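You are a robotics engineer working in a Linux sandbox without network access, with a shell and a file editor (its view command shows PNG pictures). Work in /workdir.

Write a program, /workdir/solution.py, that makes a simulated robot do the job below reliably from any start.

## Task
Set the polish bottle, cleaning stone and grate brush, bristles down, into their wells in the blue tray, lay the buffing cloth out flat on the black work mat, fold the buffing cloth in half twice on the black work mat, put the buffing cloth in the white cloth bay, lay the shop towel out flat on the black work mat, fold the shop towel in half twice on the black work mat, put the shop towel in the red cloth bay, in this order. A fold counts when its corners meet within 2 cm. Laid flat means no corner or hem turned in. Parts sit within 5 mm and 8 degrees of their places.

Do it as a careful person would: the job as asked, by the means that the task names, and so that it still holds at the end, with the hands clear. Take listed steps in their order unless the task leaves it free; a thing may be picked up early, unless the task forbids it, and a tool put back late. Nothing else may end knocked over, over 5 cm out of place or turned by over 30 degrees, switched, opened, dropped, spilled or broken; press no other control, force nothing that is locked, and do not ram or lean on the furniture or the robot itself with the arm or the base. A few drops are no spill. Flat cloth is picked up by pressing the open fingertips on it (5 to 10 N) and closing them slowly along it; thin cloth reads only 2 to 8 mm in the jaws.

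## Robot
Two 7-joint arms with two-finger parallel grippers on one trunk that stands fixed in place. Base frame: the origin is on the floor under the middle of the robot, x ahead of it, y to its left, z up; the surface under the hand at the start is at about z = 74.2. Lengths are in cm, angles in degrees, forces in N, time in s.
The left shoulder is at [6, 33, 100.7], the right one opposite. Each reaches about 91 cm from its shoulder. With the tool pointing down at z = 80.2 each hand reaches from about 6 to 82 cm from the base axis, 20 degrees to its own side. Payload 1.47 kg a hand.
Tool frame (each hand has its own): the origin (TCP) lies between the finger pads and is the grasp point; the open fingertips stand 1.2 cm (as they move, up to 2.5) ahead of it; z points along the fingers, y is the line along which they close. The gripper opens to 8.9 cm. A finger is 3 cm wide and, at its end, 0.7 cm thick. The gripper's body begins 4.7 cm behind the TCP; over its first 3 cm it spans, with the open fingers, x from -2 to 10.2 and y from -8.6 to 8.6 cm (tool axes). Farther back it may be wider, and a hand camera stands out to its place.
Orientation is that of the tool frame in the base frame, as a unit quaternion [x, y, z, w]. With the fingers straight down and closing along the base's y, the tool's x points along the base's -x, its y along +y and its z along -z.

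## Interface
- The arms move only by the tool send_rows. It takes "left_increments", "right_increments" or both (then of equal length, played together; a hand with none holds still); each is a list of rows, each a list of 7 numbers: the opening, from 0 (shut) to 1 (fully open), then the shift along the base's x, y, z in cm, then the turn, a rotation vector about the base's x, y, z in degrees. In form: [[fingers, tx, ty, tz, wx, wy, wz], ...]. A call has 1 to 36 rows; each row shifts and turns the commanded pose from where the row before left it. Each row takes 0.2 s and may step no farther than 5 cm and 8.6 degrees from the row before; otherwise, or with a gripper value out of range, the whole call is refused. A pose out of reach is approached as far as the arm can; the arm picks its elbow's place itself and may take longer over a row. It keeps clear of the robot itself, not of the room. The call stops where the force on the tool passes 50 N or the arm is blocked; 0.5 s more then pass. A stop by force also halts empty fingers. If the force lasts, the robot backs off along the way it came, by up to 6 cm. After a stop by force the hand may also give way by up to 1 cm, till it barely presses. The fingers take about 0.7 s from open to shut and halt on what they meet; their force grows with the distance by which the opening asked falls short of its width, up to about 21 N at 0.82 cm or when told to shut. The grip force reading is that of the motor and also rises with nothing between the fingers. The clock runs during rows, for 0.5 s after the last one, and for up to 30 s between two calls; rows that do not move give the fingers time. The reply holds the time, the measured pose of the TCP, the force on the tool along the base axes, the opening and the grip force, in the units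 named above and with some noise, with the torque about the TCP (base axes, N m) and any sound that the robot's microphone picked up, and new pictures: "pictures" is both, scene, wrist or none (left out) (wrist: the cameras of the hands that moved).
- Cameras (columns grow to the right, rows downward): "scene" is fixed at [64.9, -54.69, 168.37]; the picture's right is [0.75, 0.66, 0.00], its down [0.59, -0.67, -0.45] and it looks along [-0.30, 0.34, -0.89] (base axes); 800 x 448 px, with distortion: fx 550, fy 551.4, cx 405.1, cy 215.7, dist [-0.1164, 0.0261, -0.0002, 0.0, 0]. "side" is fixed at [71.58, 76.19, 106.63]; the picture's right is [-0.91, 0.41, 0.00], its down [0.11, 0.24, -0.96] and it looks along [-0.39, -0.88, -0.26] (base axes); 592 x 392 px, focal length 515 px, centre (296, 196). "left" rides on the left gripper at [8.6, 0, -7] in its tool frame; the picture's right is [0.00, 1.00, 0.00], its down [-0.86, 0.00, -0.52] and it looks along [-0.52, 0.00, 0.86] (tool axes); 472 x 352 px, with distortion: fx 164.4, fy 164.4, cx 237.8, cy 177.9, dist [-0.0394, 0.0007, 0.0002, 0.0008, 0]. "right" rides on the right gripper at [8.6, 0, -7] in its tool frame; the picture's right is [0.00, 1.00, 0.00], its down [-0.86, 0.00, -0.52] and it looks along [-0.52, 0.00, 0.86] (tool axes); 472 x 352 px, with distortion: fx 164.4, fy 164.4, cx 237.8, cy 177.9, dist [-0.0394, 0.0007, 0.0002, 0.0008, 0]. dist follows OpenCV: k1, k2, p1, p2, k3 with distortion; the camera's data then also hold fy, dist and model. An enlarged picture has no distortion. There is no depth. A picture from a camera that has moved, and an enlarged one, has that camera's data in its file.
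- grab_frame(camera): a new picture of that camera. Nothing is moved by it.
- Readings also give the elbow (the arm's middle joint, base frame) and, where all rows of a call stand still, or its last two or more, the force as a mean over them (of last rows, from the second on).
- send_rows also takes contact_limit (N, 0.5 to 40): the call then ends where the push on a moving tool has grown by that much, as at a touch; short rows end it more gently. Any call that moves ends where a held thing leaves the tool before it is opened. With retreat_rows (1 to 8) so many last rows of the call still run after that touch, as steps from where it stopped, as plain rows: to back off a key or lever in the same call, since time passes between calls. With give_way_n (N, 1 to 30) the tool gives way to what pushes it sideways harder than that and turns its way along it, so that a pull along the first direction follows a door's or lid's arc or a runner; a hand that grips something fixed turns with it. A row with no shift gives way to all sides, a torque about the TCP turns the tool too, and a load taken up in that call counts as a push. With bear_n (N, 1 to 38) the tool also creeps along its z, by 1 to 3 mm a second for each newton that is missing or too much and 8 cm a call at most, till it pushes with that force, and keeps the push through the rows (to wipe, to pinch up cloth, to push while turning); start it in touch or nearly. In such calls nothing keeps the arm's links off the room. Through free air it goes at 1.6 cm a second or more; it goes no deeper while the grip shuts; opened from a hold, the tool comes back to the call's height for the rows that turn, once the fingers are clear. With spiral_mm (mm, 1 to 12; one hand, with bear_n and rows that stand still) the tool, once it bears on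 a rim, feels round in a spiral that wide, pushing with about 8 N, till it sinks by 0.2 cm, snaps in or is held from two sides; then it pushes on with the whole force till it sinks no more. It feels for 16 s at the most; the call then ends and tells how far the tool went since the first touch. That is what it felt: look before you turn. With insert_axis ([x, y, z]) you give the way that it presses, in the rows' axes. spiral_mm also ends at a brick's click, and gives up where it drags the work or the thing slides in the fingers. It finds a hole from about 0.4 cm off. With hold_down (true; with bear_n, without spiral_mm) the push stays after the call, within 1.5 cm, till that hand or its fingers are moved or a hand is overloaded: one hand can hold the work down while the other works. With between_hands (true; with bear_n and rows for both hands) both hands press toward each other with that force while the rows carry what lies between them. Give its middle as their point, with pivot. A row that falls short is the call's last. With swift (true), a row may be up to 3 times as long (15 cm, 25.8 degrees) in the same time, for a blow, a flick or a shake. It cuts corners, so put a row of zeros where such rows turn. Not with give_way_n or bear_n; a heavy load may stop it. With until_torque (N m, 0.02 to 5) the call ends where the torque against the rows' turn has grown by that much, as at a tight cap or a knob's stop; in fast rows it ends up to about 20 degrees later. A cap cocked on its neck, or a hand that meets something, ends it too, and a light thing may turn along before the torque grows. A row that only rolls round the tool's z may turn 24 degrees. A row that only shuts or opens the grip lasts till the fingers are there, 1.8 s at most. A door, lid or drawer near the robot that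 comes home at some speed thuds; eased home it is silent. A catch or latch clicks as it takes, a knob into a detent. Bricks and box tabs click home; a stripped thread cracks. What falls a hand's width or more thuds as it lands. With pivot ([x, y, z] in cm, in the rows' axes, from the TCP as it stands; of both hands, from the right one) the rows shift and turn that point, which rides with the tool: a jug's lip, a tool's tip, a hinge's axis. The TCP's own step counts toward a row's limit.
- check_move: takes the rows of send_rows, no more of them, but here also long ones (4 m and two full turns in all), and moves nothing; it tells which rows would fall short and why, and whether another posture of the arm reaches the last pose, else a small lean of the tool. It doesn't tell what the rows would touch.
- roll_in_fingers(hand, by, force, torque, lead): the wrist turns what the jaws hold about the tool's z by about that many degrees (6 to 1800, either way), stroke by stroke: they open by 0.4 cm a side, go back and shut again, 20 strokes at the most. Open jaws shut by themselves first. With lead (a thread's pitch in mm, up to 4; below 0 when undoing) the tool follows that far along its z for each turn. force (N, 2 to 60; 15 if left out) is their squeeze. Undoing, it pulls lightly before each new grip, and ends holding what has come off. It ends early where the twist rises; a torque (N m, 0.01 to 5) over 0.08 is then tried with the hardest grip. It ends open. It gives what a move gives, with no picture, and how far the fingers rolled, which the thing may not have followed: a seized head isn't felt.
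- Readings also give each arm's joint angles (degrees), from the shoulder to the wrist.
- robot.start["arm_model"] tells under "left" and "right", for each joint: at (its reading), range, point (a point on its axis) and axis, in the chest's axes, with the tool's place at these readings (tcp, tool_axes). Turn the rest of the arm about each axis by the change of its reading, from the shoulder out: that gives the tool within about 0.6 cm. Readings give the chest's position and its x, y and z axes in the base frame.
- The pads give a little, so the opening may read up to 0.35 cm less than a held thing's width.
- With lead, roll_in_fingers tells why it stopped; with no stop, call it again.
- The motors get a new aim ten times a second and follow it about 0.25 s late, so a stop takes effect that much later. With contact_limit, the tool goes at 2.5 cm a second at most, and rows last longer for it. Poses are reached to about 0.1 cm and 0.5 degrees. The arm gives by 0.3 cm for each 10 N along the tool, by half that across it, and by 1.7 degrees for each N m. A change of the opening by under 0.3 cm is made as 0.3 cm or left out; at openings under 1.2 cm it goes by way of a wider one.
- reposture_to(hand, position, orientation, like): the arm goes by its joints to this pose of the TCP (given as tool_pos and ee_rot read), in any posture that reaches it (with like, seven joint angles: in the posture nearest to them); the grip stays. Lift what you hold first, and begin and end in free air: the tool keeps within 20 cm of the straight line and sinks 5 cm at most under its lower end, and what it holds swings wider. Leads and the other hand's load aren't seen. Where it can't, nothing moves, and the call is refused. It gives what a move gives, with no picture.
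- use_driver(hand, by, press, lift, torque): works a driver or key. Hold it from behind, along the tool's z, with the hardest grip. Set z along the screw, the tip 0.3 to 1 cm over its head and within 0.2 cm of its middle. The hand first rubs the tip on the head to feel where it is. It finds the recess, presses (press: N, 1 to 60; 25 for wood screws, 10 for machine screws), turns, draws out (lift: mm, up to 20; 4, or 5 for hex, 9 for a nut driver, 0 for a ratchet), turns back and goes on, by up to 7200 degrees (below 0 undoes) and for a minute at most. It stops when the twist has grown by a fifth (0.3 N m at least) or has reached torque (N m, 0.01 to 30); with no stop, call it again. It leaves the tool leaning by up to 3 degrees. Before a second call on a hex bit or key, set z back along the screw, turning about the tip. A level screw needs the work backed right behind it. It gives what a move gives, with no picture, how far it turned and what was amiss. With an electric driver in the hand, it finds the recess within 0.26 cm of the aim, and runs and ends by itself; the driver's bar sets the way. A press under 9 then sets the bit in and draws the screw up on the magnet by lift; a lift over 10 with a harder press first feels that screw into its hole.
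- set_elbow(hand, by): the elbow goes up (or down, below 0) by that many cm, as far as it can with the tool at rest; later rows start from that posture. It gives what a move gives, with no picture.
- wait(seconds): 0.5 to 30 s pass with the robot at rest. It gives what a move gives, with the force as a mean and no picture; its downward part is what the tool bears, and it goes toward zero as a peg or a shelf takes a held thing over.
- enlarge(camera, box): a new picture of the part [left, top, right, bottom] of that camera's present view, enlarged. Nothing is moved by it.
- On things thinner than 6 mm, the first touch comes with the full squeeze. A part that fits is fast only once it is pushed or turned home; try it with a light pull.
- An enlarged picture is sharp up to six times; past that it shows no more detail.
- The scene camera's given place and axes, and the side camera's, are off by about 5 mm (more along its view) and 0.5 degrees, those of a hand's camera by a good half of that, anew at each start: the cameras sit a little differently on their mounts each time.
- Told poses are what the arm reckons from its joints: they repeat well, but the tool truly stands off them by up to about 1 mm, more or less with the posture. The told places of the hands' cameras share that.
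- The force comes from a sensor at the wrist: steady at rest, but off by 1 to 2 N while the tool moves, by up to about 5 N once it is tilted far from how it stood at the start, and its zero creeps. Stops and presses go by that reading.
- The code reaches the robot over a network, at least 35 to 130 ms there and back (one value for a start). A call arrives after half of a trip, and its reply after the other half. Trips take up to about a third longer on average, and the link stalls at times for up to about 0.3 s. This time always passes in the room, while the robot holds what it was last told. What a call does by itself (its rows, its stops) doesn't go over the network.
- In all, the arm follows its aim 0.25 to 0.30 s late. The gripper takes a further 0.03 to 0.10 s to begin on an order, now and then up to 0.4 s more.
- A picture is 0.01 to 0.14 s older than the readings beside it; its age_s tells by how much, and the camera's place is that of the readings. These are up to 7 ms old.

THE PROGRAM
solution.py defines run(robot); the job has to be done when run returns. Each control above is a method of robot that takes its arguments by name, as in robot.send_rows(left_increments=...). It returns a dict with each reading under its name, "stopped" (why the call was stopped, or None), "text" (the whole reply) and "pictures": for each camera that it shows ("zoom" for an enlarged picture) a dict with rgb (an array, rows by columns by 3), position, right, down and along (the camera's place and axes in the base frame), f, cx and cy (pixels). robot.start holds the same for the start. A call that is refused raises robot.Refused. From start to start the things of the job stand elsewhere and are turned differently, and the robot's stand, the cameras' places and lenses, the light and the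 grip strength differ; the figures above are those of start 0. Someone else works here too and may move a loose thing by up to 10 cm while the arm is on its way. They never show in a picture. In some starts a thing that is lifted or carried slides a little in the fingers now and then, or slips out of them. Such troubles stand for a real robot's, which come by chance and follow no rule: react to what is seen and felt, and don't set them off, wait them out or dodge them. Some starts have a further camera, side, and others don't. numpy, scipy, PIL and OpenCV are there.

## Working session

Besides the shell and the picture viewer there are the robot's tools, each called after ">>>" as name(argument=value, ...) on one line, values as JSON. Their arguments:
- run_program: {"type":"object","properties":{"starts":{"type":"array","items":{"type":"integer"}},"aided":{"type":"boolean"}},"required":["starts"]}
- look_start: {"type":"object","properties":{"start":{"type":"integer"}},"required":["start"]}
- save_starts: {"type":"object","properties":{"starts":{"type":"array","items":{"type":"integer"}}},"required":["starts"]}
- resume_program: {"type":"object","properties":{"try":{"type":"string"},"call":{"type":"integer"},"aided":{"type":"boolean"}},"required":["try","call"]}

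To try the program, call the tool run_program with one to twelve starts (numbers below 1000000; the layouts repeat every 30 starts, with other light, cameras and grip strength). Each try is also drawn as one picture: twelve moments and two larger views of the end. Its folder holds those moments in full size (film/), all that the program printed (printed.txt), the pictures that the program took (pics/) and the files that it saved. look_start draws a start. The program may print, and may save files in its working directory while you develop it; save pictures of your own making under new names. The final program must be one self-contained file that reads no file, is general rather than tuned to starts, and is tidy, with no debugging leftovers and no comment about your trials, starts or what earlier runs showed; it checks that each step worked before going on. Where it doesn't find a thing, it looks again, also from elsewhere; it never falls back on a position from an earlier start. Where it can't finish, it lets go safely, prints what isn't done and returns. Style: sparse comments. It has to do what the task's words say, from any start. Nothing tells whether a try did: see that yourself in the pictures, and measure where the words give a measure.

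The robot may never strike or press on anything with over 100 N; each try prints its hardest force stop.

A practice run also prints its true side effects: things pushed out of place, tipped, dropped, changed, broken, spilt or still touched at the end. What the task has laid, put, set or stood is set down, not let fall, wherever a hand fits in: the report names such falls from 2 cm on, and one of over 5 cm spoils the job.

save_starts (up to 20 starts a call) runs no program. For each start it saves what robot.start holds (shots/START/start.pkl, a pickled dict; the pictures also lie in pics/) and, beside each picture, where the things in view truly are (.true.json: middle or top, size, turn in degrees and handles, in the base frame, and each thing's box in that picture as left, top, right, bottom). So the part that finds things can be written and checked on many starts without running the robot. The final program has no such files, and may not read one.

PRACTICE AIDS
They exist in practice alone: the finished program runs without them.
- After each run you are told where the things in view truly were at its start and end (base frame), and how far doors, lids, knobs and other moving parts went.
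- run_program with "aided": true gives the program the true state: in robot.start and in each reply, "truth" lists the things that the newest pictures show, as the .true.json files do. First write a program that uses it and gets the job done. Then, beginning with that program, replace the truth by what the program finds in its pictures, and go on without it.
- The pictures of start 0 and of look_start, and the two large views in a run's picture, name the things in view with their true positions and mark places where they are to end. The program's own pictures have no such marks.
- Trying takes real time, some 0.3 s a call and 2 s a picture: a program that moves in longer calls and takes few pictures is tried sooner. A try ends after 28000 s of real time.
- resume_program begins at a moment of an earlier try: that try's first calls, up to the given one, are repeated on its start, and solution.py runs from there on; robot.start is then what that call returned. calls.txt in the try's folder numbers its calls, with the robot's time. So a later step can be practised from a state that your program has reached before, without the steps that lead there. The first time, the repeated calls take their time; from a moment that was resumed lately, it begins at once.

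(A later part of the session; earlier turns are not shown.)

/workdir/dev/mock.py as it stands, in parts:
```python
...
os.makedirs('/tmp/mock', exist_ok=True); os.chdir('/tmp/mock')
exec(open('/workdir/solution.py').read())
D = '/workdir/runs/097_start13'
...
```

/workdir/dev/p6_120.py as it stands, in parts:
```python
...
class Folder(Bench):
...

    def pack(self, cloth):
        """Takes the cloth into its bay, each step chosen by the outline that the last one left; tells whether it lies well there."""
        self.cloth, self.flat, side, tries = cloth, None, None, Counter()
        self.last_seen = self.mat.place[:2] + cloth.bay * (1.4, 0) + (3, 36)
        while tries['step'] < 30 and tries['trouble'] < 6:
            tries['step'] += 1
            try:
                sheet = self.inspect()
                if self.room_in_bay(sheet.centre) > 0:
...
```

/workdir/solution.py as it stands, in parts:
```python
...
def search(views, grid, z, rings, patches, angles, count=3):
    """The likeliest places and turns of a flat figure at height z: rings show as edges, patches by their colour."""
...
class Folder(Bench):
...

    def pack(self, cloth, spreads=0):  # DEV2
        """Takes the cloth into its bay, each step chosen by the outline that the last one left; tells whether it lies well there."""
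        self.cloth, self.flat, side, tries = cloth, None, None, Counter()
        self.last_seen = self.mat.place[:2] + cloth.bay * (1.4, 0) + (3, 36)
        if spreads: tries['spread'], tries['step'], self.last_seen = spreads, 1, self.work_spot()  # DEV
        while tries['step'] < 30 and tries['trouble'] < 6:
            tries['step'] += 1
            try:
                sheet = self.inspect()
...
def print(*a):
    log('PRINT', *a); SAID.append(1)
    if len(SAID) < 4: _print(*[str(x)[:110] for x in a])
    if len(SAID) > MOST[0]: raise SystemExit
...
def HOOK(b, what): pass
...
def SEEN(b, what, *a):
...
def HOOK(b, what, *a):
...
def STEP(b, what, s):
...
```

```bash
cd /workdir; cat > dev/final.py <<'E'
import glob, re, ast
s = ''.join(open(f).read() for f in sorted(glob.glob('/workdir/src/p*.py')))
s = s.replace('def pack(self, cloth, spreads=0):  # DEV2', 'def pack(self, cloth):')
s = ''.join(l for l in s.splitlines(True) if not re.search(r'\b(HOOK|STEP|SEEN)\(|# DEV', l))
tree = ast.parse(s)
open('/workdir/solution.py', 'w').write(s)
import builtins
bound = set(dir(builtins))
for n in ast.walk(tree):
    if isinstance(n, (ast.FunctionDef, ast.ClassDef)): bound.add(n.name)
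    if isinstance(n, ast.arg): bound.add(n.arg)
    if isinstance(n, ast.Name) and isinstance(n.ctx, ast.Store): bound.add(n.id)
    if isinstance(n, ast.alias): bound.add((n.asname or n.name).split('.')[0])
    if isinstance(n, ast.ExceptHandler) and n.name: bound.add(n.name)
used = {n.id for n in ast.walk(tree) if isinstance(n, ast.Name) and isinstance(n.ctx, ast.Load)} | {n.attr for n in ast.walk(tree) if isinstance(n, ast.Attribute)}
print('undefined', {n.id for n in ast.walk(tree) if isinstance(n, ast.Name)} - bound)
print('unused', {b for b in bound - set(dir(builtins)) - used if b != '_'})
print(len(s.splitlines()), 'lines; longest', max(map(len, s.splitlines())), '; truth' , 'truth' in s)
E
python3 dev/final.py; cat src/p0_head.py; cat src/p4_parts.py
```

```text
undefined set()
unused {'run'}
1668 lines; longest 170 ; truth False
"""Packs the grill care kit: three parts into their wells, two cloths folded twice into their bays."""
from collections import Counter
from dataclasses import dataclass

import cv2
import numpy as np
from scipy.spatial.transform import Rotation

HANDS = ('left', 'right')
TABLE, MAT, STRIP, WELL_FLOOR, TRAY_TOP = 74.0, 74.2, 76.35, 74.4, 77.0
UP = np.array([0., 0., 1.])


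class Trouble(Exception):
    """A step could not be done."""


def vec(*v):
    return np.hstack(v).astype(float)


def norm(v):
    return float(np.linalg.norm(v))


def unit(v):
    return np.asarray(v, float) / max(norm(v), 1e-9)


def bearing(v):
    return float(np.degrees(np.arctan2(v[1], v[0])))


def toward(angle):
    return vec(np.cos(np.radians(angle)), np.sin(np.radians(angle)))


def turn(*rotvec):
    return Rotation.from_rotvec(vec(*rotvec), degrees=True).as_matrix()


def wrap(angle, period=360):
    return (angle + period / 2) % period - period / 2


# ---------------------------------------------------------------- the tray and the parts

NUDGES = .15 * np.array([(0, 0), (1, 0), (-1, 0), (0, 1), (0, -1), (2, 0), (-2, 0), (1, 1), (-1, -1), (1, -1), (-1, 1), (0, 2), (0, -2)])


class Bench(Body):
    def __init__(self, robot):
        super().__init__(robot)
        self.tray = self.mat = None
        self.seated, self.loose = [], {}

    def in_tray(self, xy, z=STRIP):
        return vec(self.tray.apply(vec(xy, 0))[:2], z)

    def park(self, hand):
        place = vec(42, 38, 98) if hand == 'left' else vec(58, self.tray.place[1] + 3, 94)
        self.fly({hand: (place, SIDE[hand] * 180)})

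    def survey(self):
        """Finds the tray and the mat, and from the tray's wells the true place of the right hand's camera."""
        here = self.place('right')
        self.move({'left': [dict(to=vec(42, 38, 100), width=FULL_WIDTH)],
                   'right': [dict(to=vec(max(here[0], 46), max(here[1], -20), 102), width=FULL_WIDTH)]})
        for hand in HANDS:
            self.raise_elbow(hand)
        for spot in (None, (48, -16), (56, -12), (44, -22)):
            views = self.overview(spot, (-90,), 102) if spot else [self.look('right')]
            guesses = self.tray_guesses(views)
            if guesses and self.calibrate_right(guesses[0], views):
                break
        else:
            raise Trouble('the tray is not clearly seen')
        around = self.in_tray((0, 31))[:2]
        for yaw in (-90, -230, -150):
            views = self.overview(around, (yaw,))
            xy, angle, _ = search(views, Grid(around - 36, around + 36, .4), MAT, [MAT_RIM], [], np.arange(-9, 10, 3), 1)[0]
            self.mat, met = fit(views, WORK_MAT, Pose(vec(xy, MAT), turn(0, 0, angle)), reaches=(1.5, .7, .3))
            if met > .35:
                self.loose = {part: self.candidates(part, views)[0][1] for part in PARTS}
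                return views
        raise Trouble('the mat is not clearly seen')

    def calibrate_right(self, guess, views):
        self.tray, mount, fits = guess, self.mounts['right'], []
        for yaw in sorted((-255, -180, -90), key=lambda a: abs(a - self.yaw('right'))):
            self.fly({'right': (self.in_tray((3, 9.5), 96) if yaw == -180 else self.in_tray((2, 11), 92), yaw)})
            views = views + [self.look('right')]
        for guess in self.tray_guesses(views):
            for shift in (0, 1.2, -1.2):
                mount.offset = np.zeros(6)
                fits.append((*fit(views, WELLS, guess.moved(vec(shift, np.zeros(5))), reaches=(.9, .6, .4, .25, .15), mount=mount), mount.offset))
        self.tray, met, offset = max(fits, key=lambda f: f[1], default=(guess, 0, 0))
        mount.offset = offset if met > .65 else np.zeros(6)
        return met > .65

    def tray_guesses(self, views):
        """Likely poses of the tray, sought round its red bay."""
        grid = Grid((10, -75), (95, 10), .25)
        red = np.any([seen & (colour('red', rgb) > .5) for rgb, seen in (view.plan(grid, MAT) for view in views)], axis=0)
        count, _, stats, centres = cv2.connectedComponentsWithStats(np.uint8(red))
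        if count < 2 or stats[1:, 4].max() * grid.cell ** 2 < 50:
            return []
        around = grid.low + centres[1 + stats[1:, 4].argmax()][::-1] * grid.cell - RED_BAY
        patches = [(rectangle(34, 5.5, (0, 9.6)), 'blue'), (rectangle(15, 15, RED_BAY), 'red')]
        found = search(views, Grid(around - 30, around + 30, .25), STRIP + .2, [TRAY_RIM], patches, np.arange(-21, 22, 3))
        return [Pose(vec(xy, STRIP), turn(0, 0, angle)) for xy, angle, _ in found]

    def overview(self, centre, yaws, height=103):
        views = []
        for yaw in yaws:
            self.fly({'right': (vec(max(centre[0] + 4, 47), centre[1], height), yaw)})
            views.append(self.look('right'))
        return views

    def refit_tray(self, busy=None):
        """Follows the tray, which may have been shifted, by its outline and by the wells that are surely empty."""
        model = Model([TRAY_HULL], [ring for ring, part in zip(WELLS.rings, PARTS) if part not in self.seated + [busy]], spacing=.5)
        self.make_way('right')
        for rise in (0, 5):
            views = []
            for xy, z, yaw in (((4, 6), 96, -90), ((4, 11), 94, -180)):
                self.fly({'right': (self.in_tray(vec(xy) + rise, z + rise), yaw)})
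                views.append(self.look('right'))
            fits = [fit(views, model, pose, reaches=(1, .6, .4, .25, .15)) for pose in [self.tray] + self.tray_guesses(views)]
            tray, met = max(fits, key=lambda f: f[1])
            if met > .5:
                self.tray = tray if np.abs(tray.apply(TRAY_HULL) - self.tray.apply(TRAY_HULL)).max() > .2 else self.tray
                return views
        raise Trouble('the tray is not clearly seen')

    def candidates(self, part, views):
        """Ways the part may be lying, the likeliest first."""
        grid, found = Grid(self.mat.place[:2] - (28, 46), self.mat.place[:2] + (36, 34), .25), []
        for lie, (z, rings, patches, angles) in figures(part).items():
            for xy, angle, score in search(views, grid, MAT + z, rings, patches, angles):
                pose, met = fit(views, part.model, part.resting(xy, angle, lie))
                found.append((met * score * (1 if lie == 'upright' else .9), pose, lie))
        return sorted(found, key=lambda f: -f[0])

    def grip_yaw(self, hand, part, pose, lie):
        """The yaw for a grip across the part from above that best clears the bottle in its well."""
        if part is BOTTLE and lie == 'upright':
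            return wrist_yaw(hand, pose.place, 180)
        options = {wrist_yaw(hand, pose.place, bearing(part.length(pose)) + a) for a in (0, 180)}

        def cost(yaw):
            x, y, _ = (self.in_tray(BOTTLE.well) - pose.place) @ tool_axes(yaw)
            gap = max(-x - 4, x - 11.5, abs(y) - 7.5) if BOTTLE in self.seated else 9
            return abs(yaw - SIDE[hand] * 180) + 200 * max(4 - gap, 0)
        return min(options, key=cost)

    def hand_for(self, place):
        spare = {h: spare_reach(h, place) for h in HANDS}
        return 'left' if spare['right'] < min(.5, spare['left'] - 2) else 'right'

    def approach(self, part, pose, lie):
        """Hovers over the supposed part, at last closely, and returns the hand and the pose seen from there, or None."""
        hand = self.hand_for(pose.place)
        self.make_way(hand)
        top, views = 2 * pose.place[2] - MAT, []
        for height in (max(top + 6, 91), top + 5):
            self.fly({hand: (vec(pose.place[:2], height), self.grip_yaw(hand, part, pose, lie))}, min(height, 91))
            views.append(self.look(hand))
            if self.tray_gap(pose.place) < 1:
                pose, met = fit(views, part.model, pose, vec(3, 3, 2, 8, 8, 30), (1.2, .7, .4, .25, .15), floor=STRIP + .3)
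            else:
                pose, met = fit(views[-1:], part.model, pose)
            if met < .55:
                return None
            if top + 5 > 90:
                break
        return hand, pose

    def make_way(self, hand):
        other = HANDS[hand == 'left']
        if SIDE[other] * (self.place(other)[1] - (34 if other == 'left' else self.tray.place[1] + 6)) < 0:
            self.park(other)
        if hand == 'left':
            self.calibrate_left()

    def calibrate_left(self):
        mount, views = self.mounts['left'], []
        if mount.offset.any():
            return
        for yaw, z in ((180, 103), (270, 98)):
            self.fly({'left': (vec(self.mat.place[:2] + (0, 8), z), yaw)})
            views.append(self.look('left'))
        fit(views, WORK_MAT, self.mat, HELD_STILL, (1.2, .8, .5, .3), mount)

    def locate(self, part, views):
        """Finds the part, starting from these views, and ends with a hand hovering over it."""
        mat = self.mat.place[:2]
        spots = [(mat, (-90, -230)), (mat + (12, 0), (-180,)), (mat + (0, -22), (-180, -90), 96), (mat + (0, 14), (-90,))]
        for spot in [None] + spots:
            if spot:
                self.make_way('right')
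                views = self.overview(*spot)
            for _ in range(3):
                found = self.candidates(part, views) if views else []
                if not found or found[0][0] < .15:
                    break
                seen = self.approach(part, *found[0][1:])
                if seen:
                    return seen + found[0][2:]
                hand = self.hand_for(found[0][1].place)
                self.fly({hand: (vec(self.place(hand)[:2], 98), self.yaw(hand))})
                views = [self.look(hand)]
        raise Trouble(f'the {part.name} is not to be found')

    def take(self, hand, place, yaw, width, lean=(0, 0)):
        back = -tool_axes(yaw, lean)[:, 2]
        clear = np.clip(self.place(hand)[2] - place[2] - .5, 3, 7)
        over = dict(to=place + back * clear, yaw=yaw, lean=lean, width=min(width + 2.2, FULL_WIDTH), rows=2)
        self.go(hand, *([dict(over, z=self.place(hand)[2])] if norm(lean) > 3 else []), over)
        if self.go(hand, dict(to=place), contact_limit=6):
            raise Trouble('the fingers met something on the way down')
        self.go(hand, dict(width=0, rows=4), dict(rows=2))
        self.check_hold(hand, width)

    def check_hold(self, hand, width):
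        if abs(self.opening(hand) - width + .05) > .4:
            raise Trouble('the part is not in the fingers')

    def set_down(self, hand, height):
        """Lowers what the hand holds till it rests, as it should at this height of the TCP, and lets go."""
        for limit in (3, 4, 6):
            self.go(hand, dict(z=height - 1.2), contact_limit=limit, may_empty=True)
            if self.place(hand)[2] < height + 1 or self.opening(hand) < 1.5:
                break
        self.let_go(hand)

    def let_go(self, hand):
        self.go(hand, dict(width=min(self.opening(hand) + 1.2, FULL_WIDTH), rows=2), dict(rows=2), may_empty=True)
        self.go(hand, dict(by=-5 * self.axes(hand)[:, 2]))

    def others(self, part):
        return {other: pose for other, pose in self.loose.items() if other is not part and other not in self.seated}

    def clearance(self, part, start, end):
        """How far the way from start to end keeps from the other loose parts."""
        gaps = [99]
        for other, pose in self.others(part).items():
            spine = pose.place[:2] + np.linspace(-.4, .4, 5)[:, None] * other.length(pose)[:2]
            gaps.append(np.linalg.norm(np.linspace(start[:2], end[:2], 30)[:, None] - spine, axis=-1).min() - 1.9)
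        return min(gaps)

    def finger_room(self, part, pose, place, yaw):
        """How far the fingers, opened round the part, would keep from the tray and from the other loose parts."""
        half = part.width(pose, yaw) / 2
        pads = np.array([(x, side * (half + y), 2.2) for x in np.linspace(-1.5, 1.5, 5) for y in (1, 2.2) for side in (-1, 1)])
        boxes = [(at, other.size) for other, at in self.others(part).items()] + [(self.tray, vec(2 * TRAY_RIM[0], 4))]
        pads = place + pads @ tool_axes(yaw).T
        return min((np.abs((pads - at.place) @ at.axes) - size / 2).max(1).min() for at, size in boxes)

    def free_spot(self, part):
        """A level place in both hands' reach, with room for the right one to lean far toward its shoulder."""
        def merit(spot):
            out = unit(spot - SHOULDER['right'])
            return min(self.clearance(part, spot - 10 * out, spot + 6 * out), 8) - norm(spot - (49, -2)) / 8
        far_edge, y = self.mat.place[:2] + (MAT_RIM[0, 0], 0)
        spots = Grid((44, y - 6), (63, y + 13), 2).xy.reshape(-1, 2)
        return max((s for s in spots if abs(s[0] - far_edge) > 2.4 and spare_reach('left', vec(s, 80)) > 2 and spare_reach('right', vec(s, 80)) > 11), key=merit)

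    def upright_grip(self, part, pose):
        return pose.place + (part.grip_height - part.size[2] / 2) * UP, self.grip_yaw('right', part, pose, 'upright')

    def is_ready(self, part, pose):
        """Whether the right hand can take the upright part straight to its well."""
        room = self.finger_room(part, pose, *self.upright_grip(part, pose))
        return spare_reach('right', pose.place) > .5 and self.tray_gap(pose.place) > 1 and room > 0

    def insert(self, part, pose):
        hand, width, (place, yaw) = 'right', part.size[1], self.upright_grip(part, pose)
        self.take(hand, place, yaw, width)
        upright = dict(yaw=bearing(self.tray.axes[:, 0]) - 180, lean=(0, 0))
        off_centre = (place - self.place(hand)) @ self.axes(hand)[:, 0]
        well = self.in_tray(part.well - (off_centre, 0), part.grip_height + STRIP + 2.6)
        beside = self.in_tray(part.well + (0, 7 + part.size[0] / 5), well[2])
        is_clear = self.clearance(part, place, beside) > part.size[0] / 2 + 1.5 and self.tray_gap(place) > part.size[0] / 2
        high = part.grip_height + MAT + 4.9
        self.go(hand, dict(z=high - 2.4 * is_clear), step=2)
        self.check_hold(hand, width)
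        self.go(hand, dict(upright, to=beside, z=high - 2.4 * is_clear), dict(to=beside, rows=2), dict(to=well), dict(rows=2),
                step=1.2 if part is BOTTLE else 2.2)
        self.check_hold(hand, width)
        if not self.sink(hand, well, upright, part.grip_height):
            self.go(hand, dict(z=high + 2), dict(to=beside, z=high + 2), dict(to=vec(self.free_spot(part), high)), step=2.2)
            self.set_down(hand, part.grip_height + MAT)
            raise Trouble('the part did not sink into its well')
        self.let_go(hand)

    def sink(self, hand, well, upright, grip_height):
        """Lowers the held part into its well, trying a little to each side where it meets the rim."""
        rim, home = grip_height + STRIP, grip_height + WELL_FLOOR
        if self.go(hand, dict(upright, to=well, z=rim + .5, rows=5), contact_limit=3):
            return False
        for nudge in NUDGES:
            spot = well + self.tray.axes @ vec(nudge, 0)
            self.go(hand, dict(z=rim + .4), dict(upright, to=spot, z=rim + .4, rows=2))
            self.go(hand, dict(upright, to=spot, z=home - .8, rows=12), contact_limit=3)
            if self.place(hand)[2] < rim - .6:
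                if self.place(hand)[2] > home + .25:
                    self.go(hand, dict(rows=5), bear_n=6)
                return True
        return False

    def tray_gap(self, place):
        return (np.abs((place - self.tray.place) @ self.tray.axes)[:2] - TRAY_RIM[0]).max()

    def is_seated(self, part):
        views = self.refit_tray(part)
        home = part.resting(self.in_tray(part.well)[:2], bearing(self.tray.axes[:, 0]), 'upright', WELL_FLOOR)
        fits = [fit(views, part.model, home, vec(1, 1, rise, 3, 3, 3), (.5, .3, .2, .15), floor=STRIP + .3) for rise in (1, .01)]
        pose, met = max(fits, key=lambda f: f[1])
        top = views[0].sample(views[0].project(pose.apply(layers((circle(.6), part.size[2] / 2))))[0][None])
        is_home = norm(pose.place - home.place) < (.95 if part is BOTTLE else .42) and pose.axes[2, 2] > .99
        return met > .6 and is_home and colour(part.tint, top).mean() > .5

    def shift(self, hand, part, pose, lie, spin):
        """Carries the part, as it lies, to a free spot and turns it there."""
        tall, length = np.abs(pose.axes[2]) @ part.size, part.length(pose)
        grip = max(min(tall * .62, tall - 2), tall - 4, 2.8)
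        place, yaw = pose.place + (grip - tall / 2) * UP, self.grip_yaw(hand, part, pose, lie)
        if self.tray_gap(place) > 0:
            options = [(place + share * length, yaw) for share in ((0, .27, -.27) if norm(length) > 6 else (0,))]
            options += [(place, yaw + 90)] * (part is STONE)
            place, yaw = max(options, key=lambda option: min(self.finger_room(part, pose, *option), .3))
        spot, lean, width = self.free_spot(part), reaching_lean(hand, place), part.width(pose, yaw)
        yaw = min((wrist_yaw(hand, place, yaw + a) for a in (0, 180)), key=lambda a: abs(a + spin - wrist_yaw(hand, spot, 180)))
        self.fly({hand: (vec(place[:2], max(place[2] + 7, 88)), yaw)}, 88)
        self.take(hand, place, yaw, width, lean)
        along = toward(yaw + spin) * (lean @ toward(yaw))
        high = max(place[2] + 1, grip + MAT + 4.9)
        self.go(hand, dict(z=high, lean=reaching_lean(hand, vec(place[:2], high))), dict(to=vec(spot, high), yaw=wrist_yaw(hand, spot, yaw + spin), lean=along), step=2.2)
        self.check_hold(hand, width)
        self.set_down(hand, grip + MAT)

    def rearrange(self, hand, part, pose, lie):
        """One step toward having the part upright within the right hand's reach: a shift, or a quarter tumble."""
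        if lie == 'upright':
            return self.shift(hand, part, pose, lie, 0)
        rising = 2 if abs(pose.axes[2, 2]) < .5 and (part is not BRUSH or lie == 'end') else 0
        tall, wide = np.abs(pose.axes[2]) @ part.size, part.size[rising]
        leans = vec(62, -28) if tall < wide else vec(-28, 62)
        spot = self.free_spot(part)
        out = unit(spot - SHOULDER['right'])
        up = pose.axes[:, rising]
        if (part is STONE or rising == 0) and up[:2] @ out * leans[0] > 0:
            up = -up
        spin = wrap(bearing(-out * leans[0]) - bearing(up))
        if abs(spin) > 15 or norm(spot - pose.place[:2]) > 3 or pose.place[2] - tall / 2 > MAT + .5:
            return self.shift(hand, part, pose, lie, spin)
        out = -unit(up[:2]) * np.sign(leans[0])
        first, last = max(tall / 2, 2.7), max(wide / 2, 2.7)
        place = pose.place + (first - tall / 2) * UP + (last - wide / 2) * up
        yaw = wrist_yaw('right', place, bearing(out) + 180)
        width = part.width(pose, yaw)
        self.fly({'right': (vec(place[:2], max(place[2] + 7, 88)), yaw)}, 88)
        self.take('right', place, yaw, width, out * leans[0])
        self.go('right', dict(z=MAT + np.hypot(first, last) + 1.2), dict(lean=out * leans[1]), step=2, spin=6)
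        self.check_hold('right', width)
        self.set_down('right', last + MAT)

    def back_off(self):
        """Sets down whatever a hand still holds and lifts both hands clear."""
        for hand in HANDS * 2:
            try:
                if self.width[hand] < .1 and self.opening(hand) > 1.5:
                    self.set_down(hand, MAT + 3)
                here = vec(self.place(hand)[:2], max(self.place(hand)[2], 96))
                if self.width[hand] < FULL_WIDTH or self.place(hand)[2] < 95:
                    self.go(hand, dict(z=max(self.place(hand)[2], 86), width=max(self.width[hand], 3)),
                            dict(to=here, lean=reaching_lean(hand, here)), dict(width=FULL_WIDTH))
            except Trouble as trouble:
                print(f'While backing off: {trouble}')

    def stow(self, part, views):
        for attempt in range(12):
            try:
                hand, pose, lie = self.locate(part, views)
                self.loose[part] = pose
                if lie == 'upright' and norm((pose.place - self.in_tray(part.well))[:2]) < 1 and self.is_seated(part):
                    break
                for other in self.others(part) if attempt else ():
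                    score, at, _ = self.candidates(other, [self.look(hand)])[0]
                    if score > .25:
                        self.loose[other] = at
                if lie == 'upright' and hand == 'right' and self.is_ready(part, pose):
                    self.insert(part, pose)
                    if self.is_seated(part):
                        break
                else:
                    self.rearrange(hand, part, pose, lie)
                    self.back_off()
            except Trouble as trouble:
                print(f'{part.name}: {trouble}')
                self.back_off()
                self.refit_tray(part)
            views = [self.look('right')]
        else:
            raise Trouble(f'the {part.name} is not in its well')
        self.seated.append(part)
```

>>> run_program(starts=[60,61,62,63,64,65,66,67,68,69,70,72])

```text
start 60: the program ran to its end; ended at 621 s after 350 calls; force stops 0; side effects: none; picture: runs/122_start60/film.png
truly, at the start (base frame, cm): polish bottle middle [46.0, -0.5, 80.1], turned 168.0 degrees; cleaning stone middle [33.0, -6.5, 76.3], turned -17.0 degrees; grate brush middle [51.1, -21.3, 76.1], turned -60.0 degrees; buffing cloth middle [29.9, 26.3, 74.5], its own corners [[19.6, 39.8, 74.1], [20.8, 13.5, 74.1], [39.4, 12.4, 74.1], [40.0, 38.9, 74.1]], 64% lying open; black work mat top [40.6, -11.1, 74.2], turned -90.0 degrees; white cloth bay top [31.6, -45.3, 74.3], turned -90.0 degrees; shop towel middle [59.6, 26.7, 74.9], its own corners [[54.1, 40.9, 74.1], [45.8, 15.9, 74.2], [67.5, 12.9, 74.1], [72.2, 38.2, 74.1]], 61% lying open; red cloth bay top [49.6, -45.3, 74.3], turned -90.0 degrees; care kit tray middle [40.6, -42.1, 75.5], turned -90.0 degrees
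truly, at the end (base frame, cm): polish bottle middle [28.0, -32.4, 80.3], turned 168.0 degrees; cleaning stone middle [36.6, -32.5, 76.5], turned -91.0 degrees; grate brush middle [50.2, -32.5, 76.3], turned -90.0 degrees; buffing cloth middle [31.0, -45.1, 74.9], its own corners [[25.1, -38.1, 74.5], [24.0, -38.5, 75.8], [24.8, -37.2, 75.1], [26.0, -38.7, 74.6]], 29% lying open; black work mat top [40.6, -11.1, 74.2], turned -90.0 degrees; white cloth bay top [31.7, -45.3, 74.3], turned -90.0 degrees; shop towel middle [50.4, -45.0, 75.0], its own corners [[57.3, -51.1, 74.5], [57.0, -51.6, 74.9], [57.3, -51.9, 74.5], [57.5, -50.5, 74.7]], 27% lying open; red cloth bay top [49.7, -45.3, 74.3], turned -90.0 degrees; care kit tray middle [40.7, -42.1, 75.5], turned -90.0 degrees; polish carton middle [80.2, 34.1, 80.5], turned -88.0 degrees; gas valve middle [46.2, 76.1, 77.1], turned -90.0 degrees
cleaning stone: the part is not in the fingers

start 61: the program ran to its end; ended at 631 s after 352 calls; force stops 0; side effects: none; picture: runs/122_start61/film.png
truly, at the start (base frame, cm): polish bottle middle [43.7, 3.0, 80.1], turned -26.0 degrees; cleaning stone middle [37.0, -5.3, 76.3], turned 163.0 degrees; grate brush middle [52.6, -4.1, 76.1], turned 173.0 degrees; buffing cloth middle [30.0, 30.7, 74.5], its own corners [[19.8, 44.4, 74.1], [20.4, 18.2, 74.1], [39.2, 16.7, 74.1], [40.4, 42.9, 74.1]], 64% lying open; black work mat top [40.6, -1.1, 74.2], turned -90.0 degrees; white cloth bay top [31.6, -35.3, 74.3], turned -90.0 degrees; shop towel middle [53.9, 38.5, 74.8], its own corners [[45.8, 51.4, 74.1], [42.3, 25.4, 74.1], [64.4, 26.4, 74.1], [64.1, 52.2, 74.1]], 61% lying open; red cloth bay top [49.6, -35.3, 74.3], turned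 -90.0 degrees; care kit tray middle [40.6, -32.1, 75.5], turned -90.0 degrees
truly, at the end (base frame, cm): polish bottle middle [27.8, -22.6, 80.3], turned -26.0 degrees; cleaning stone middle [36.6, -22.5, 76.5], turned 90.0 degrees; grate brush middle [50.1, -22.6, 76.3], turned 90.0 degrees; buffing cloth middle [31.5, -35.2, 74.9], its own corners [[23.9, -29.6, 74.5], [23.9, -30.7, 76.2], [22.8, -31.0, 75.7], [24.7, -29.6, 74.8]], 27% lying open; black work mat top [40.6, -1.1, 74.2], turned -90.0 degrees; white cloth bay top [31.6, -35.3, 74.3], turned -90.0 degrees; shop towel middle [48.9, -35.2, 75.0], its own corners [[56.3, -41.3, 74.5], [55.3, -41.9, 75.0], [55.6, -41.6, 74.6], [54.2, -42.3, 74.6]], 26% lying open; red cloth bay top [49.6, -35.4, 74.3], turned -90.0 degrees; care kit tray middle [40.6, -32.1, 75.5], turned -90.0 degrees; polish carton middle [80.2, 44.1, 80.5], turned -88.0 degrees

start 62: the program ran to its end; ended at 653 s after 360 calls; force stops 0; side effects: none; picture: runs/122_start62/film.png
truly, at the start (base frame, cm): polish bottle middle [43.4, 13.4, 80.1], turned 151.0 degrees; cleaning stone middle [55.3, 2.2, 76.3], turned -63.0 degrees; grate brush middle [44.3, -4.5, 76.1], turned -144.0 degrees; buffing cloth middle [35.1, 41.8, 74.6], its own corners [[25.0, 55.5, 74.1], [25.4, 29.5, 74.1], [44.5, 28.0, 74.1], [45.3, 54.0, 74.1]], 62% lying open; black work mat top [45.6, 3.9, 74.2], turned -90.0 degrees; white cloth bay top [36.6, -30.3, 74.3], turned -90.0 degrees; shop towel middle [65.0, 41.6, 74.8], its own corners [[55.4, 53.5, 74.1], [55.0, 27.3, 74.2], [76.9, 30.8, 74.1], [73.5, 56.4, 74.1]], 61% lying open; red cloth bay top [54.6, -30.3, 74.3], turned -90.0 degrees; care kit tray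 middle [45.6, -27.1, 75.5], turned -90.0 degrees; polish carton middle [85.2, 49.1, 80.5], turned -88.0 degrees
truly, at the end (base frame, cm): polish bottle middle [33.0, -17.5, 80.3], turned 151.0 degrees; cleaning stone middle [41.6, -17.5, 76.5], turned -90.0 degrees; grate brush middle [55.4, -17.5, 76.4], turned -90.0 degrees; buffing cloth middle [36.8, -30.5, 74.9], its own corners [[29.5, -24.5, 74.5], [30.5, -25.0, 76.1], [28.5, -25.1, 74.8], [30.0, -24.4, 75.0]], 27% lying open; black work mat top [45.6, 3.9, 74.2], turned -90.0 degrees; white cloth bay top [36.7, -30.3, 74.3], turned -90.0 degrees; shop towel middle [55.1, -29.8, 75.3], its own corners [[61.9, -35.1, 74.5], [61.7, -36.3, 74.8], [62.2, -36.7, 74.5], [61.9, -33.4, 74.6]], 26% lying open; red cloth bay top [54.7, -30.3, 74.3], turned -90.0 degrees; care kit tray middle [45.7, -27.1, 75.5], turned -90.0 degrees
Not done: the shop towel is at its bay, but does not lie in it as a neat packet.

start 63: the program ran to its end; ended at 713 s after 388 calls; force stops 0; side effects: none; picture: runs/122_start63/film.png
truly, at the start (base frame, cm): polish bottle middle [64.3, -3.0, 80.1], turned 178.0 degrees; cleaning stone middle [56.7, 7.2, 76.3], turned 52.0 degrees; grate brush middle [49.4, -6.0, 76.1], turned 103.0 degrees; buffing cloth middle [47.0, 32.6, 74.6], its own corners [[36.5, 46.2, 74.1], [38.3, 19.6, 74.1], [56.9, 19.1, 74.1], [56.5, 45.3, 74.1]], 62% lying open; black work mat top [55.6, -1.1, 74.2], turned -90.0 degrees; white cloth bay top [46.6, -35.3, 74.3], turned -90.0 degrees; shop towel middle [73.2, 37.6, 74.8], its own corners [[62.5, 48.4, 74.1], [64.8, 22.3, 74.1], [86.0, 28.1, 74.1], [80.1, 53.2, 74.1]], 61% lying open; red cloth bay top [64.6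, -35.3, 74.3], turned -90.0 degrees; care kit tray middle [55.6, -32.1, 75.5], turned -90.0 degrees
truly, at the end (base frame, cm): polish bottle middle [42.8, -22.4, 80.3], turned 178.0 degrees; cleaning stone middle [51.6, -22.6, 76.5], turned 90.0 degrees; grate brush middle [65.0, -22.6, 76.3], turned 90.0 degrees; buffing cloth middle [45.9, -35.2, 74.9], its own corners [[39.2, -29.0, 74.5], [38.7, -29.7, 75.8], [37.9, -29.5, 75.2], [39.6, -29.2, 74.8]], 28% lying open; black work mat top [55.6, -1.1, 74.2], turned -90.0 degrees; white cloth bay top [46.6, -35.3, 74.3], turned -90.0 degrees; shop towel middle [64.3, -34.5, 75.2], its own corners [[71.4, -41.0, 74.5], [70.7, -41.0, 75.0], [71.5, -40.6, 74.6], [70.4, -40.2, 74.7]], 26% lying open; red cloth bay top [64.6, -35.4, 74.3], turned -90.0 degrees; care kit tray middle [55.6, -32.1, 75.5], turned -90.0 degrees

start 64: the program ran to its end; ended at 742 s after 395 calls; force stops 0; side effects: none; picture: runs/122_start64/film.png
truly, at the start (base frame, cm): polish bottle middle [56.8, -22.2, 80.1], turned -102.0 degrees; cleaning stone middle [62.2, -15.7, 76.3], turned 70.0 degrees; grate brush middle [44.0, -12.4, 76.1], turned -144.0 degrees; buffing cloth middle [40.4, 25.0, 74.6], its own corners [[29.4, 38.0, 74.1], [31.9, 11.9, 74.1], [50.7, 11.8, 74.1], [49.8, 37.8, 74.1]], 62% lying open; black work mat top [50.6, -11.1, 74.2], turned -90.0 degrees; white cloth bay top [41.6, -45.3, 74.3], turned -90.0 degrees; shop towel middle [66.2, 22.2, 74.8], its own corners [[58.3, 35.3, 74.1], [54.2, 9.5, 74.2], [76.5, 10.0, 74.1], [76.7, 35.6, 74.1]], 61% lying open; red cloth bay top [59.6, -45.3, 74.3], turned -90.0 degrees; care kit tray middle [50.6, -42.1, 75.5], turned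 -90.0 degrees
truly, at the end (base frame, cm): polish bottle middle [37.5, -32.5, 80.3], turned -104.0 degrees; cleaning stone middle [46.4, -32.5, 76.5], turned 90.0 degrees; grate brush middle [59.9, -32.6, 76.3], turned -91.0 degrees; buffing cloth middle [40.8, -44.9, 74.8], its own corners [[33.8, -38.7, 74.5], [33.8, -39.6, 76.1], [32.6, -39.5, 74.8], [34.3, -38.6, 74.9]], 27% lying open; black work mat top [50.6, -11.1, 74.2], turned -90.0 degrees; white cloth bay top [41.3, -45.3, 74.3], turned -90.0 degrees; shop towel middle [60.1, -46.4, 74.9], its own corners [[67.4, -40.0, 74.5], [66.6, -40.4, 75.3], [67.2, -40.1, 74.7], [68.0, -41.7, 75.7]], 26% lying open; red cloth bay top [59.3, -45.4, 74.3], turned -90.0 degrees; care kit tray middle [50.3, -42.2, 75.5], turned -90.0 degrees
shop towel: a layer has stayed on the mat

start 65: the program ran to its end; ended at 620 s after 342 calls; force stops 0; side effects: none; picture: runs/122_start65/film.png
truly, at the start (base frame, cm): polish bottle middle [43.4, 4.6, 80.1], turned 37.0 degrees; cleaning stone middle [28.2, -13.1, 76.3], turned -147.0 degrees; grate brush middle [45.6, -7.5, 76.1], turned 125.0 degrees; buffing cloth middle [30.2, 28.8, 74.6], its own corners [[19.6, 42.2, 74.1], [21.3, 15.9, 74.1], [40.1, 15.3, 74.1], [39.9, 41.4, 74.1]], 63% lying open; black work mat top [40.6, -6.1, 74.2], turned -90.0 degrees; white cloth bay top [31.6, -40.3, 74.3], turned -90.0 degrees; shop towel middle [58.7, 27.5, 74.8], its own corners [[49.0, 39.3, 74.1], [48.8, 13.2, 74.1], [70.7, 16.9, 74.1], [67.1, 42.4, 74.1]], 60% lying open; red cloth bay top [49.6, -40.3, 74.3], turned -90.0 degrees; care kit tray middle [40.6, -37.1, 75.5], turned -90.0 degrees
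truly, at the end (base frame, cm): polish bottle middle [28.0, -27.5, 80.3], turned 38.0 degrees; cleaning stone middle [36.5, -27.5, 76.5], turned 90.0 degrees; grate brush middle [50.1, -27.6, 76.3], turned 90.0 degrees; buffing cloth middle [31.8, -39.6, 74.9], its own corners [[23.8, -34.1, 74.6], [25.2, -34.7, 76.0], [24.7, -33.2, 75.2], [25.3, -32.8, 74.9]], 27% lying open; black work mat top [40.6, -6.1, 74.2], turned -90.0 degrees; white cloth bay top [31.6, -40.3, 74.3], turned -90.0 degrees; shop towel middle [50.5, -40.9, 75.0], its own corners [[57.5, -46.8, 74.6], [57.5, -46.7, 75.1], [57.2, -47.2, 74.9], [57.4, -47.2, 74.7]], 26% lying open; red cloth bay top [49.6, -40.3, 74.3], turned -90.0 degrees; care kit tray middle [40.6, -37.1, 75.5], turned -90.0 degrees; polish carton middle [80.2, 39.1, 80.5], turned -88.0 degrees

start 66: the program ran to its end; ended at 654 s after 348 calls; force stops 0; side effects: none; picture: runs/122_start66/film.png
truly, at the start (base frame, cm): polish bottle middle [50.9, -1.6, 80.1], turned -151.0 degrees; cleaning stone middle [47.1, -19.4, 76.3], turned -10.0 degrees; grate brush middle [39.1, -3.9, 76.1], turned 59.0 degrees; buffing cloth middle [29.2, 23.2, 74.6], its own corners [[18.3, 36.4, 74.1], [20.6, 10.1, 74.1], [39.4, 9.9, 74.1], [38.6, 36.0, 74.1]], 63% lying open; black work mat top [40.6, -11.1, 74.2], turned -90.0 degrees; white cloth bay top [31.6, -45.3, 74.3], turned -90.0 degrees; shop towel middle [55.6, 21.7, 74.9], its own corners [[47.1, 34.4, 74.1], [44.2, 8.4, 74.1], [66.5, 10.0, 74.1], [65.4, 35.6, 74.1]], 61% lying open; red cloth bay top [49.6, -45.3, 74.3], turned -90.0 degrees; care kit tray middle [40.6, -42.1, 75.5], turned -90.0 degrees
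truly, at the end (base frame, cm): polish bottle middle [27.9, -32.6, 80.3], turned -155.0 degrees; cleaning stone middle [36.7, -32.5, 76.5], turned -90.0 degrees; grate brush middle [50.3, -32.6, 76.4], turned 90.0 degrees; buffing cloth middle [30.9, -43.6, 74.9], its own corners [[23.8, -38.3, 74.5], [23.9, -39.1, 76.5], [24.1, -36.5, 74.6], [24.6, -37.8, 74.6]], 27% lying open; black work mat top [40.6, -11.1, 74.2], turned -90.0 degrees; white cloth bay top [31.6, -45.3, 74.3], turned -90.0 degrees; shop towel middle [49.4, -45.2, 75.0], its own corners [[56.1, -52.2, 74.5], [55.8, -51.7, 75.1], [55.9, -52.0, 74.7], [54.6, -52.3, 74.8]], 26% lying open; red cloth bay top [49.6, -45.3, 74.3], turned -90.0 degrees; care kit tray middle [40.6, -42.1, 75.5], turned -90.0 degrees; polish carton middle [80.2, 34.1, 80.5], turned -88.0 degrees
Not done: the buffing cloth is at its bay, but does not lie in it as a neat packet.

start 67: the program ran to its end; ended at 412 s after 235 calls; force stops 1, the hardest at 53 N; side effects: none; picture: runs/122_start67/film.png
truly, at the start (base frame, cm): polish bottle middle [64.0, -5.3, 80.1], turned 24.0 degrees; cleaning stone middle [53.5, -17.0, 76.3], turned -14.0 degrees; grate brush middle [48.7, 1.5, 76.1], turned 29.0 degrees; buffing cloth middle [42.0, 22.6, 74.6], its own corners [[31.5, 36.2, 74.1], [33.3, 9.6, 74.1], [51.9, 9.1, 74.1], [51.5, 35.3, 74.1]], 62% lying open; black work mat top [50.6, -11.1, 74.2], turned -90.0 degrees; white cloth bay top [41.6, -45.3, 74.3], turned -90.0 degrees; shop towel middle [67.4, 27.7, 74.8], its own corners [[61.5, 41.7, 74.1], [54.0, 16.5, 74.2], [75.7, 14.1, 74.1], [79.5, 39.6, 74.1]], 61% lying open; red cloth bay top [59.6, -45.3, 74.3], turned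 -90.0 degrees; care kit tray middle [50.6, -42.1, 75.5], turned -90.0 degrees
truly, at the end (base frame, cm): polish bottle middle [37.9, -32.4, 80.3], turned 24.0 degrees; cleaning stone middle [46.4, -32.4, 76.5], turned -90.0 degrees; grate brush middle [60.1, -32.5, 76.3], turned 90.0 degrees; buffing cloth middle [41.2, -9.1, 74.6], its own corners [[35.4, 5.9, 74.3], [35.1, -20.2, 74.3], [35.7, -21.2, 78.0], [35.2, 4.4, 75.5]], 49% lying open; black work mat top [50.6, -11.1, 74.2], turned -90.0 degrees; white cloth bay top [41.6, -45.3, 74.3], turned -90.0 degrees; shop towel middle [67.4, 27.7, 74.8], its own corners [[61.5, 41.7, 74.1], [54.0, 16.5, 74.2], [75.7, 14.1, 74.1], [79.5, 39.6, 74.1]], 61% lying open; red cloth bay top [59.6, -45.3, 74.3], turned -90.0 degrees; care kit tray middle [50.6, -42.1, 75.5], turned -90.0 degrees
buffing cloth: the cloth is not in the fingers
buffing cloth: stopped in row 3 (left hand): the force on the tool passed its limit at 53 N (the readings are from after the stop) (hand on the other arm); the commanded pose is now the measured one
buffing cloth: the two layers are not both in the fingers
buffing cloth: the two layers are not both in the fingers
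buffing cloth: the two layers are not both in the fingers
buffing cloth: the cloth is not where it was
Stopped: the buffing cloth is not folded in its bay. Not done: buffing cloth, shop towel.

start 68: the program ran to its end; ended at 829 s after 437 calls; force stops 0; side effects: none; picture: runs/122_start68/film.png
truly, at the start (base frame, cm): polish bottle middle [54.2, -4.1, 80.1], turned 105.0 degrees; cleaning stone middle [52.4, -17.3, 76.3], turned -41.0 degrees; grate brush middle [35.8, -12.0, 76.1], turned 14.0 degrees; buffing cloth middle [37.0, 22.6, 74.6], its own corners [[26.5, 36.2, 74.1], [28.3, 9.6, 74.1], [46.9, 9.1, 74.1], [46.5, 35.3, 74.1]], 62% lying open; black work mat top [45.6, -11.1, 74.2], turned -90.0 degrees; white cloth bay top [36.6, -45.3, 74.3], turned -90.0 degrees; shop towel middle [62.3, 23.3, 74.9], its own corners [[54.3, 36.2, 74.1], [50.6, 10.3, 74.2], [72.7, 11.2, 74.1], [72.6, 36.9, 74.1]], 61% lying open; red cloth bay top [54.6, -45.3, 74.3], turned -90.0 degrees; care kit tray middle [45.6, -42.1, 75.5], turned -90.0 degrees
truly, at the end (base frame, cm): polish bottle middle [32.8, -32.5, 80.3], turned 104.0 degrees; cleaning stone middle [41.4, -32.5, 76.5], turned -90.0 degrees; grate brush middle [55.1, -32.6, 76.4], turned 90.0 degrees; buffing cloth middle [36.0, -45.5, 74.9], its own corners [[29.4, -38.3, 74.5], [29.5, -39.2, 75.8], [30.2, -37.9, 75.3], [30.5, -38.6, 74.6]], 26% lying open; black work mat top [45.6, -11.1, 74.2], turned -90.0 degrees; white cloth bay top [36.5, -45.3, 74.3], turned -90.0 degrees; shop towel middle [54.5, -45.4, 75.0], its own corners [[60.9, -52.6, 74.5], [60.3, -51.4, 75.5], [60.9, -52.4, 74.9], [60.5, -52.7, 74.9]], 26% lying open; red cloth bay top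 [54.5, -45.4, 74.3], turned -90.0 degrees; care kit tray middle [45.5, -42.1, 75.5], turned -90.0 degrees; gas valve middle [44.0, 76.1, 77.1], turned -90.0 degrees; gas valve middle [51.2, 76.1, 77.1], turned -90.0 degrees

start 69: the program ran to its end; ended at 778 s after 420 calls; force stops 0; side effects: none; picture: runs/122_start69/film.png
truly, at the start (base frame, cm): polish bottle middle [46.0, 8.9, 80.1], turned 34.0 degrees; cleaning stone middle [59.8, 9.8, 76.3], turned 100.0 degrees; grate brush middle [42.6, -1.7, 76.1], turned 109.0 degrees; buffing cloth middle [35.0, 39.1, 74.6], its own corners [[24.5, 52.5, 74.1], [26.0, 26.3, 74.1], [44.7, 25.4, 74.1], [44.8, 51.5, 74.1]], 62% lying open; black work mat top [45.6, 3.9, 74.2], turned -90.0 degrees; white cloth bay top [36.6, -30.3, 74.3], turned -90.0 degrees; shop towel middle [61.6, 38.3, 74.8], its own corners [[51.3, 49.6, 74.1], [52.5, 23.3, 74.2], [74.0, 28.2, 74.1], [69.1, 53.6, 74.1]], 60% lying open; red cloth bay top [54.6, -30.3, 74.3], turned -90.0 degrees; care kit tray middle [45.6, -27.1, 75.5], turned -90.0 degrees; polish carton middle [85.2, 49.1, 80.5], turned -88.0 degrees
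truly, at the end (base frame, cm): polish bottle middle [32.8, -17.6, 80.3], turned 34.0 degrees; cleaning stone middle [41.5, -17.6, 76.5], turned 90.0 degrees; grate brush middle [55.0, -17.6, 76.3], turned 90.0 degrees; buffing cloth middle [37.3, -32.9, 75.6], its own corners [[30.4, -33.8, 74.5], [31.8, -37.2, 75.0], [30.4, -36.4, 75.0], [30.2, -32.9, 74.8]], 18% lying open; black work mat top [45.6, 3.9, 74.2], turned -90.0 degrees; white cloth bay top [36.4, -30.3, 74.3], turned -90.0 degrees; shop towel middle [55.0, -31.0, 75.0], its own corners [[62.6, -36.1, 74.5], [62.4, -35.7, 75.2], [62.4, -37.1, 74.7], [62.5, -37.1, 74.5]], 27% lying open; red cloth bay top [54.4, -30.4, 74.3], turned -90.0 degrees; care kit tray middle [45.5, -27.2, 75.5], turned -90.0 degrees
buffing cloth: stopped in row 15 (right hand): the arm was blocked; the commanded pose is now the measured one
Not done: the buffing cloth is at its bay, but does not lie in it as a neat packet.

start 70: the program ran to its end; ended at 584 s after 332 calls; force stops 0; side effects: none; picture: runs/122_start70/film.png
truly, at the start (base frame, cm): polish bottle middle [54.4, -2.2, 80.1], turned -38.0 degrees; cleaning stone middle [45.6, -12.7, 76.3], turned -79.0 degrees; grate brush middle [68.0, 2.0, 76.1], turned 46.0 degrees; buffing cloth middle [39.8, 32.7, 74.6], its own corners [[29.5, 46.2, 74.1], [30.7, 20.0, 74.1], [49.5, 19.0, 74.1], [49.7, 45.1, 74.1]], 63% lying open; black work mat top [50.6, -1.1, 74.2], turned -90.0 degrees; white cloth bay top [41.6, -35.3, 74.3], turned -90.0 degrees; shop towel middle [64.3, 35.2, 74.9], its own corners [[55.5, 47.7, 74.1], [53.2, 21.6, 74.2], [75.3, 23.6, 74.1], [73.8, 49.3, 74.1]], 61% lying open; red cloth bay top [59.6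, -35.3, 74.3], turned -90.0 degrees; care kit tray middle [50.6, -32.1, 75.5], turned -90.0 degrees
truly, at the end (base frame, cm): polish bottle middle [37.9, -22.6, 80.3], turned -43.0 degrees; cleaning stone middle [46.5, -22.6, 76.5], turned -90.0 degrees; grate brush middle [60.1, -22.7, 76.3], turned 90.0 degrees; buffing cloth middle [41.6, -35.5, 75.0], its own corners [[34.2, -29.2, 74.5], [34.7, -31.4, 75.9], [33.4, -31.1, 75.7], [35.2, -29.3, 75.0]], 25% lying open; black work mat top [50.6, -1.1, 74.2], turned -90.0 degrees; white cloth bay top [41.6, -35.3, 74.3], turned -90.0 degrees; shop towel middle [58.9, -34.4, 75.0], its own corners [[66.5, -40.4, 74.5], [66.4, -40.5, 74.7], [65.3, -40.7, 74.7], [64.9, -40.5, 74.6]], 26% lying open; red cloth bay top [59.6, -35.4, 74.3], turned -90.0 degrees; care kit tray middle [50.6, -32.2, 75.5], turned -90.0 degrees

start 72: the program ran to its end; ended at 682 s after 389 calls; force stops 0; side effects: none; picture: runs/122_start72/film.png
truly, at the start (base frame, cm): polish bottle middle [45.2, -6.3, 80.1], turned -30.0 degrees; cleaning stone middle [57.0, -1.9, 76.3], turned -51.0 degrees; grate brush middle [59.2, 6.2, 76.1], turned 80.0 degrees; buffing cloth middle [39.5, 36.3, 74.6], its own corners [[28.9, 49.6, 74.1], [30.6, 23.6, 74.1], [49.4, 22.7, 74.1], [49.2, 48.9, 74.1]], 62% lying open; black work mat top [50.6, -1.1, 74.2], turned -90.0 degrees; white cloth bay top [41.6, -35.3, 74.3], turned -90.0 degrees; shop towel middle [65.6, 35.2, 74.8], its own corners [[55.1, 46.2, 74.1], [56.8, 20.1, 74.2], [78.2, 25.4, 74.1], [72.8, 50.6, 74.1]], 60% lying open; red cloth bay top [59.6, -35.3, 74.3], turned -90.0 degrees; care kit tray middle [50.6, -32.1, 75.5], turned -90.0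 degrees
truly, at the end (base frame, cm): polish bottle middle [37.7, -22.5, 80.3], turned -32.0 degrees; cleaning stone middle [46.5, -22.6, 76.5], turned -91.0 degrees; grate brush middle [60.1, -22.7, 76.4], turned 89.0 degrees; buffing cloth middle [41.0, -35.2, 74.9], its own corners [[34.1, -28.7, 74.6], [34.3, -29.9, 75.9], [33.3, -29.1, 75.4], [34.9, -28.6, 74.7]], 28% lying open; black work mat top [50.6, -1.1, 74.2], turned -90.0 degrees; white cloth bay top [41.5, -35.3, 74.3], turned -90.0 degrees; shop towel middle [60.1, -34.6, 75.0], its own corners [[66.6, -41.4, 74.5], [67.0, -41.0, 75.1], [67.2, -40.6, 74.7], [66.5, -40.9, 74.7]], 25% lying open; red cloth bay top [59.5, -35.4, 74.3], turned -90.0 degrees; care kit tray middle [50.5, -32.1, 75.5], turned -90.0 degrees
```

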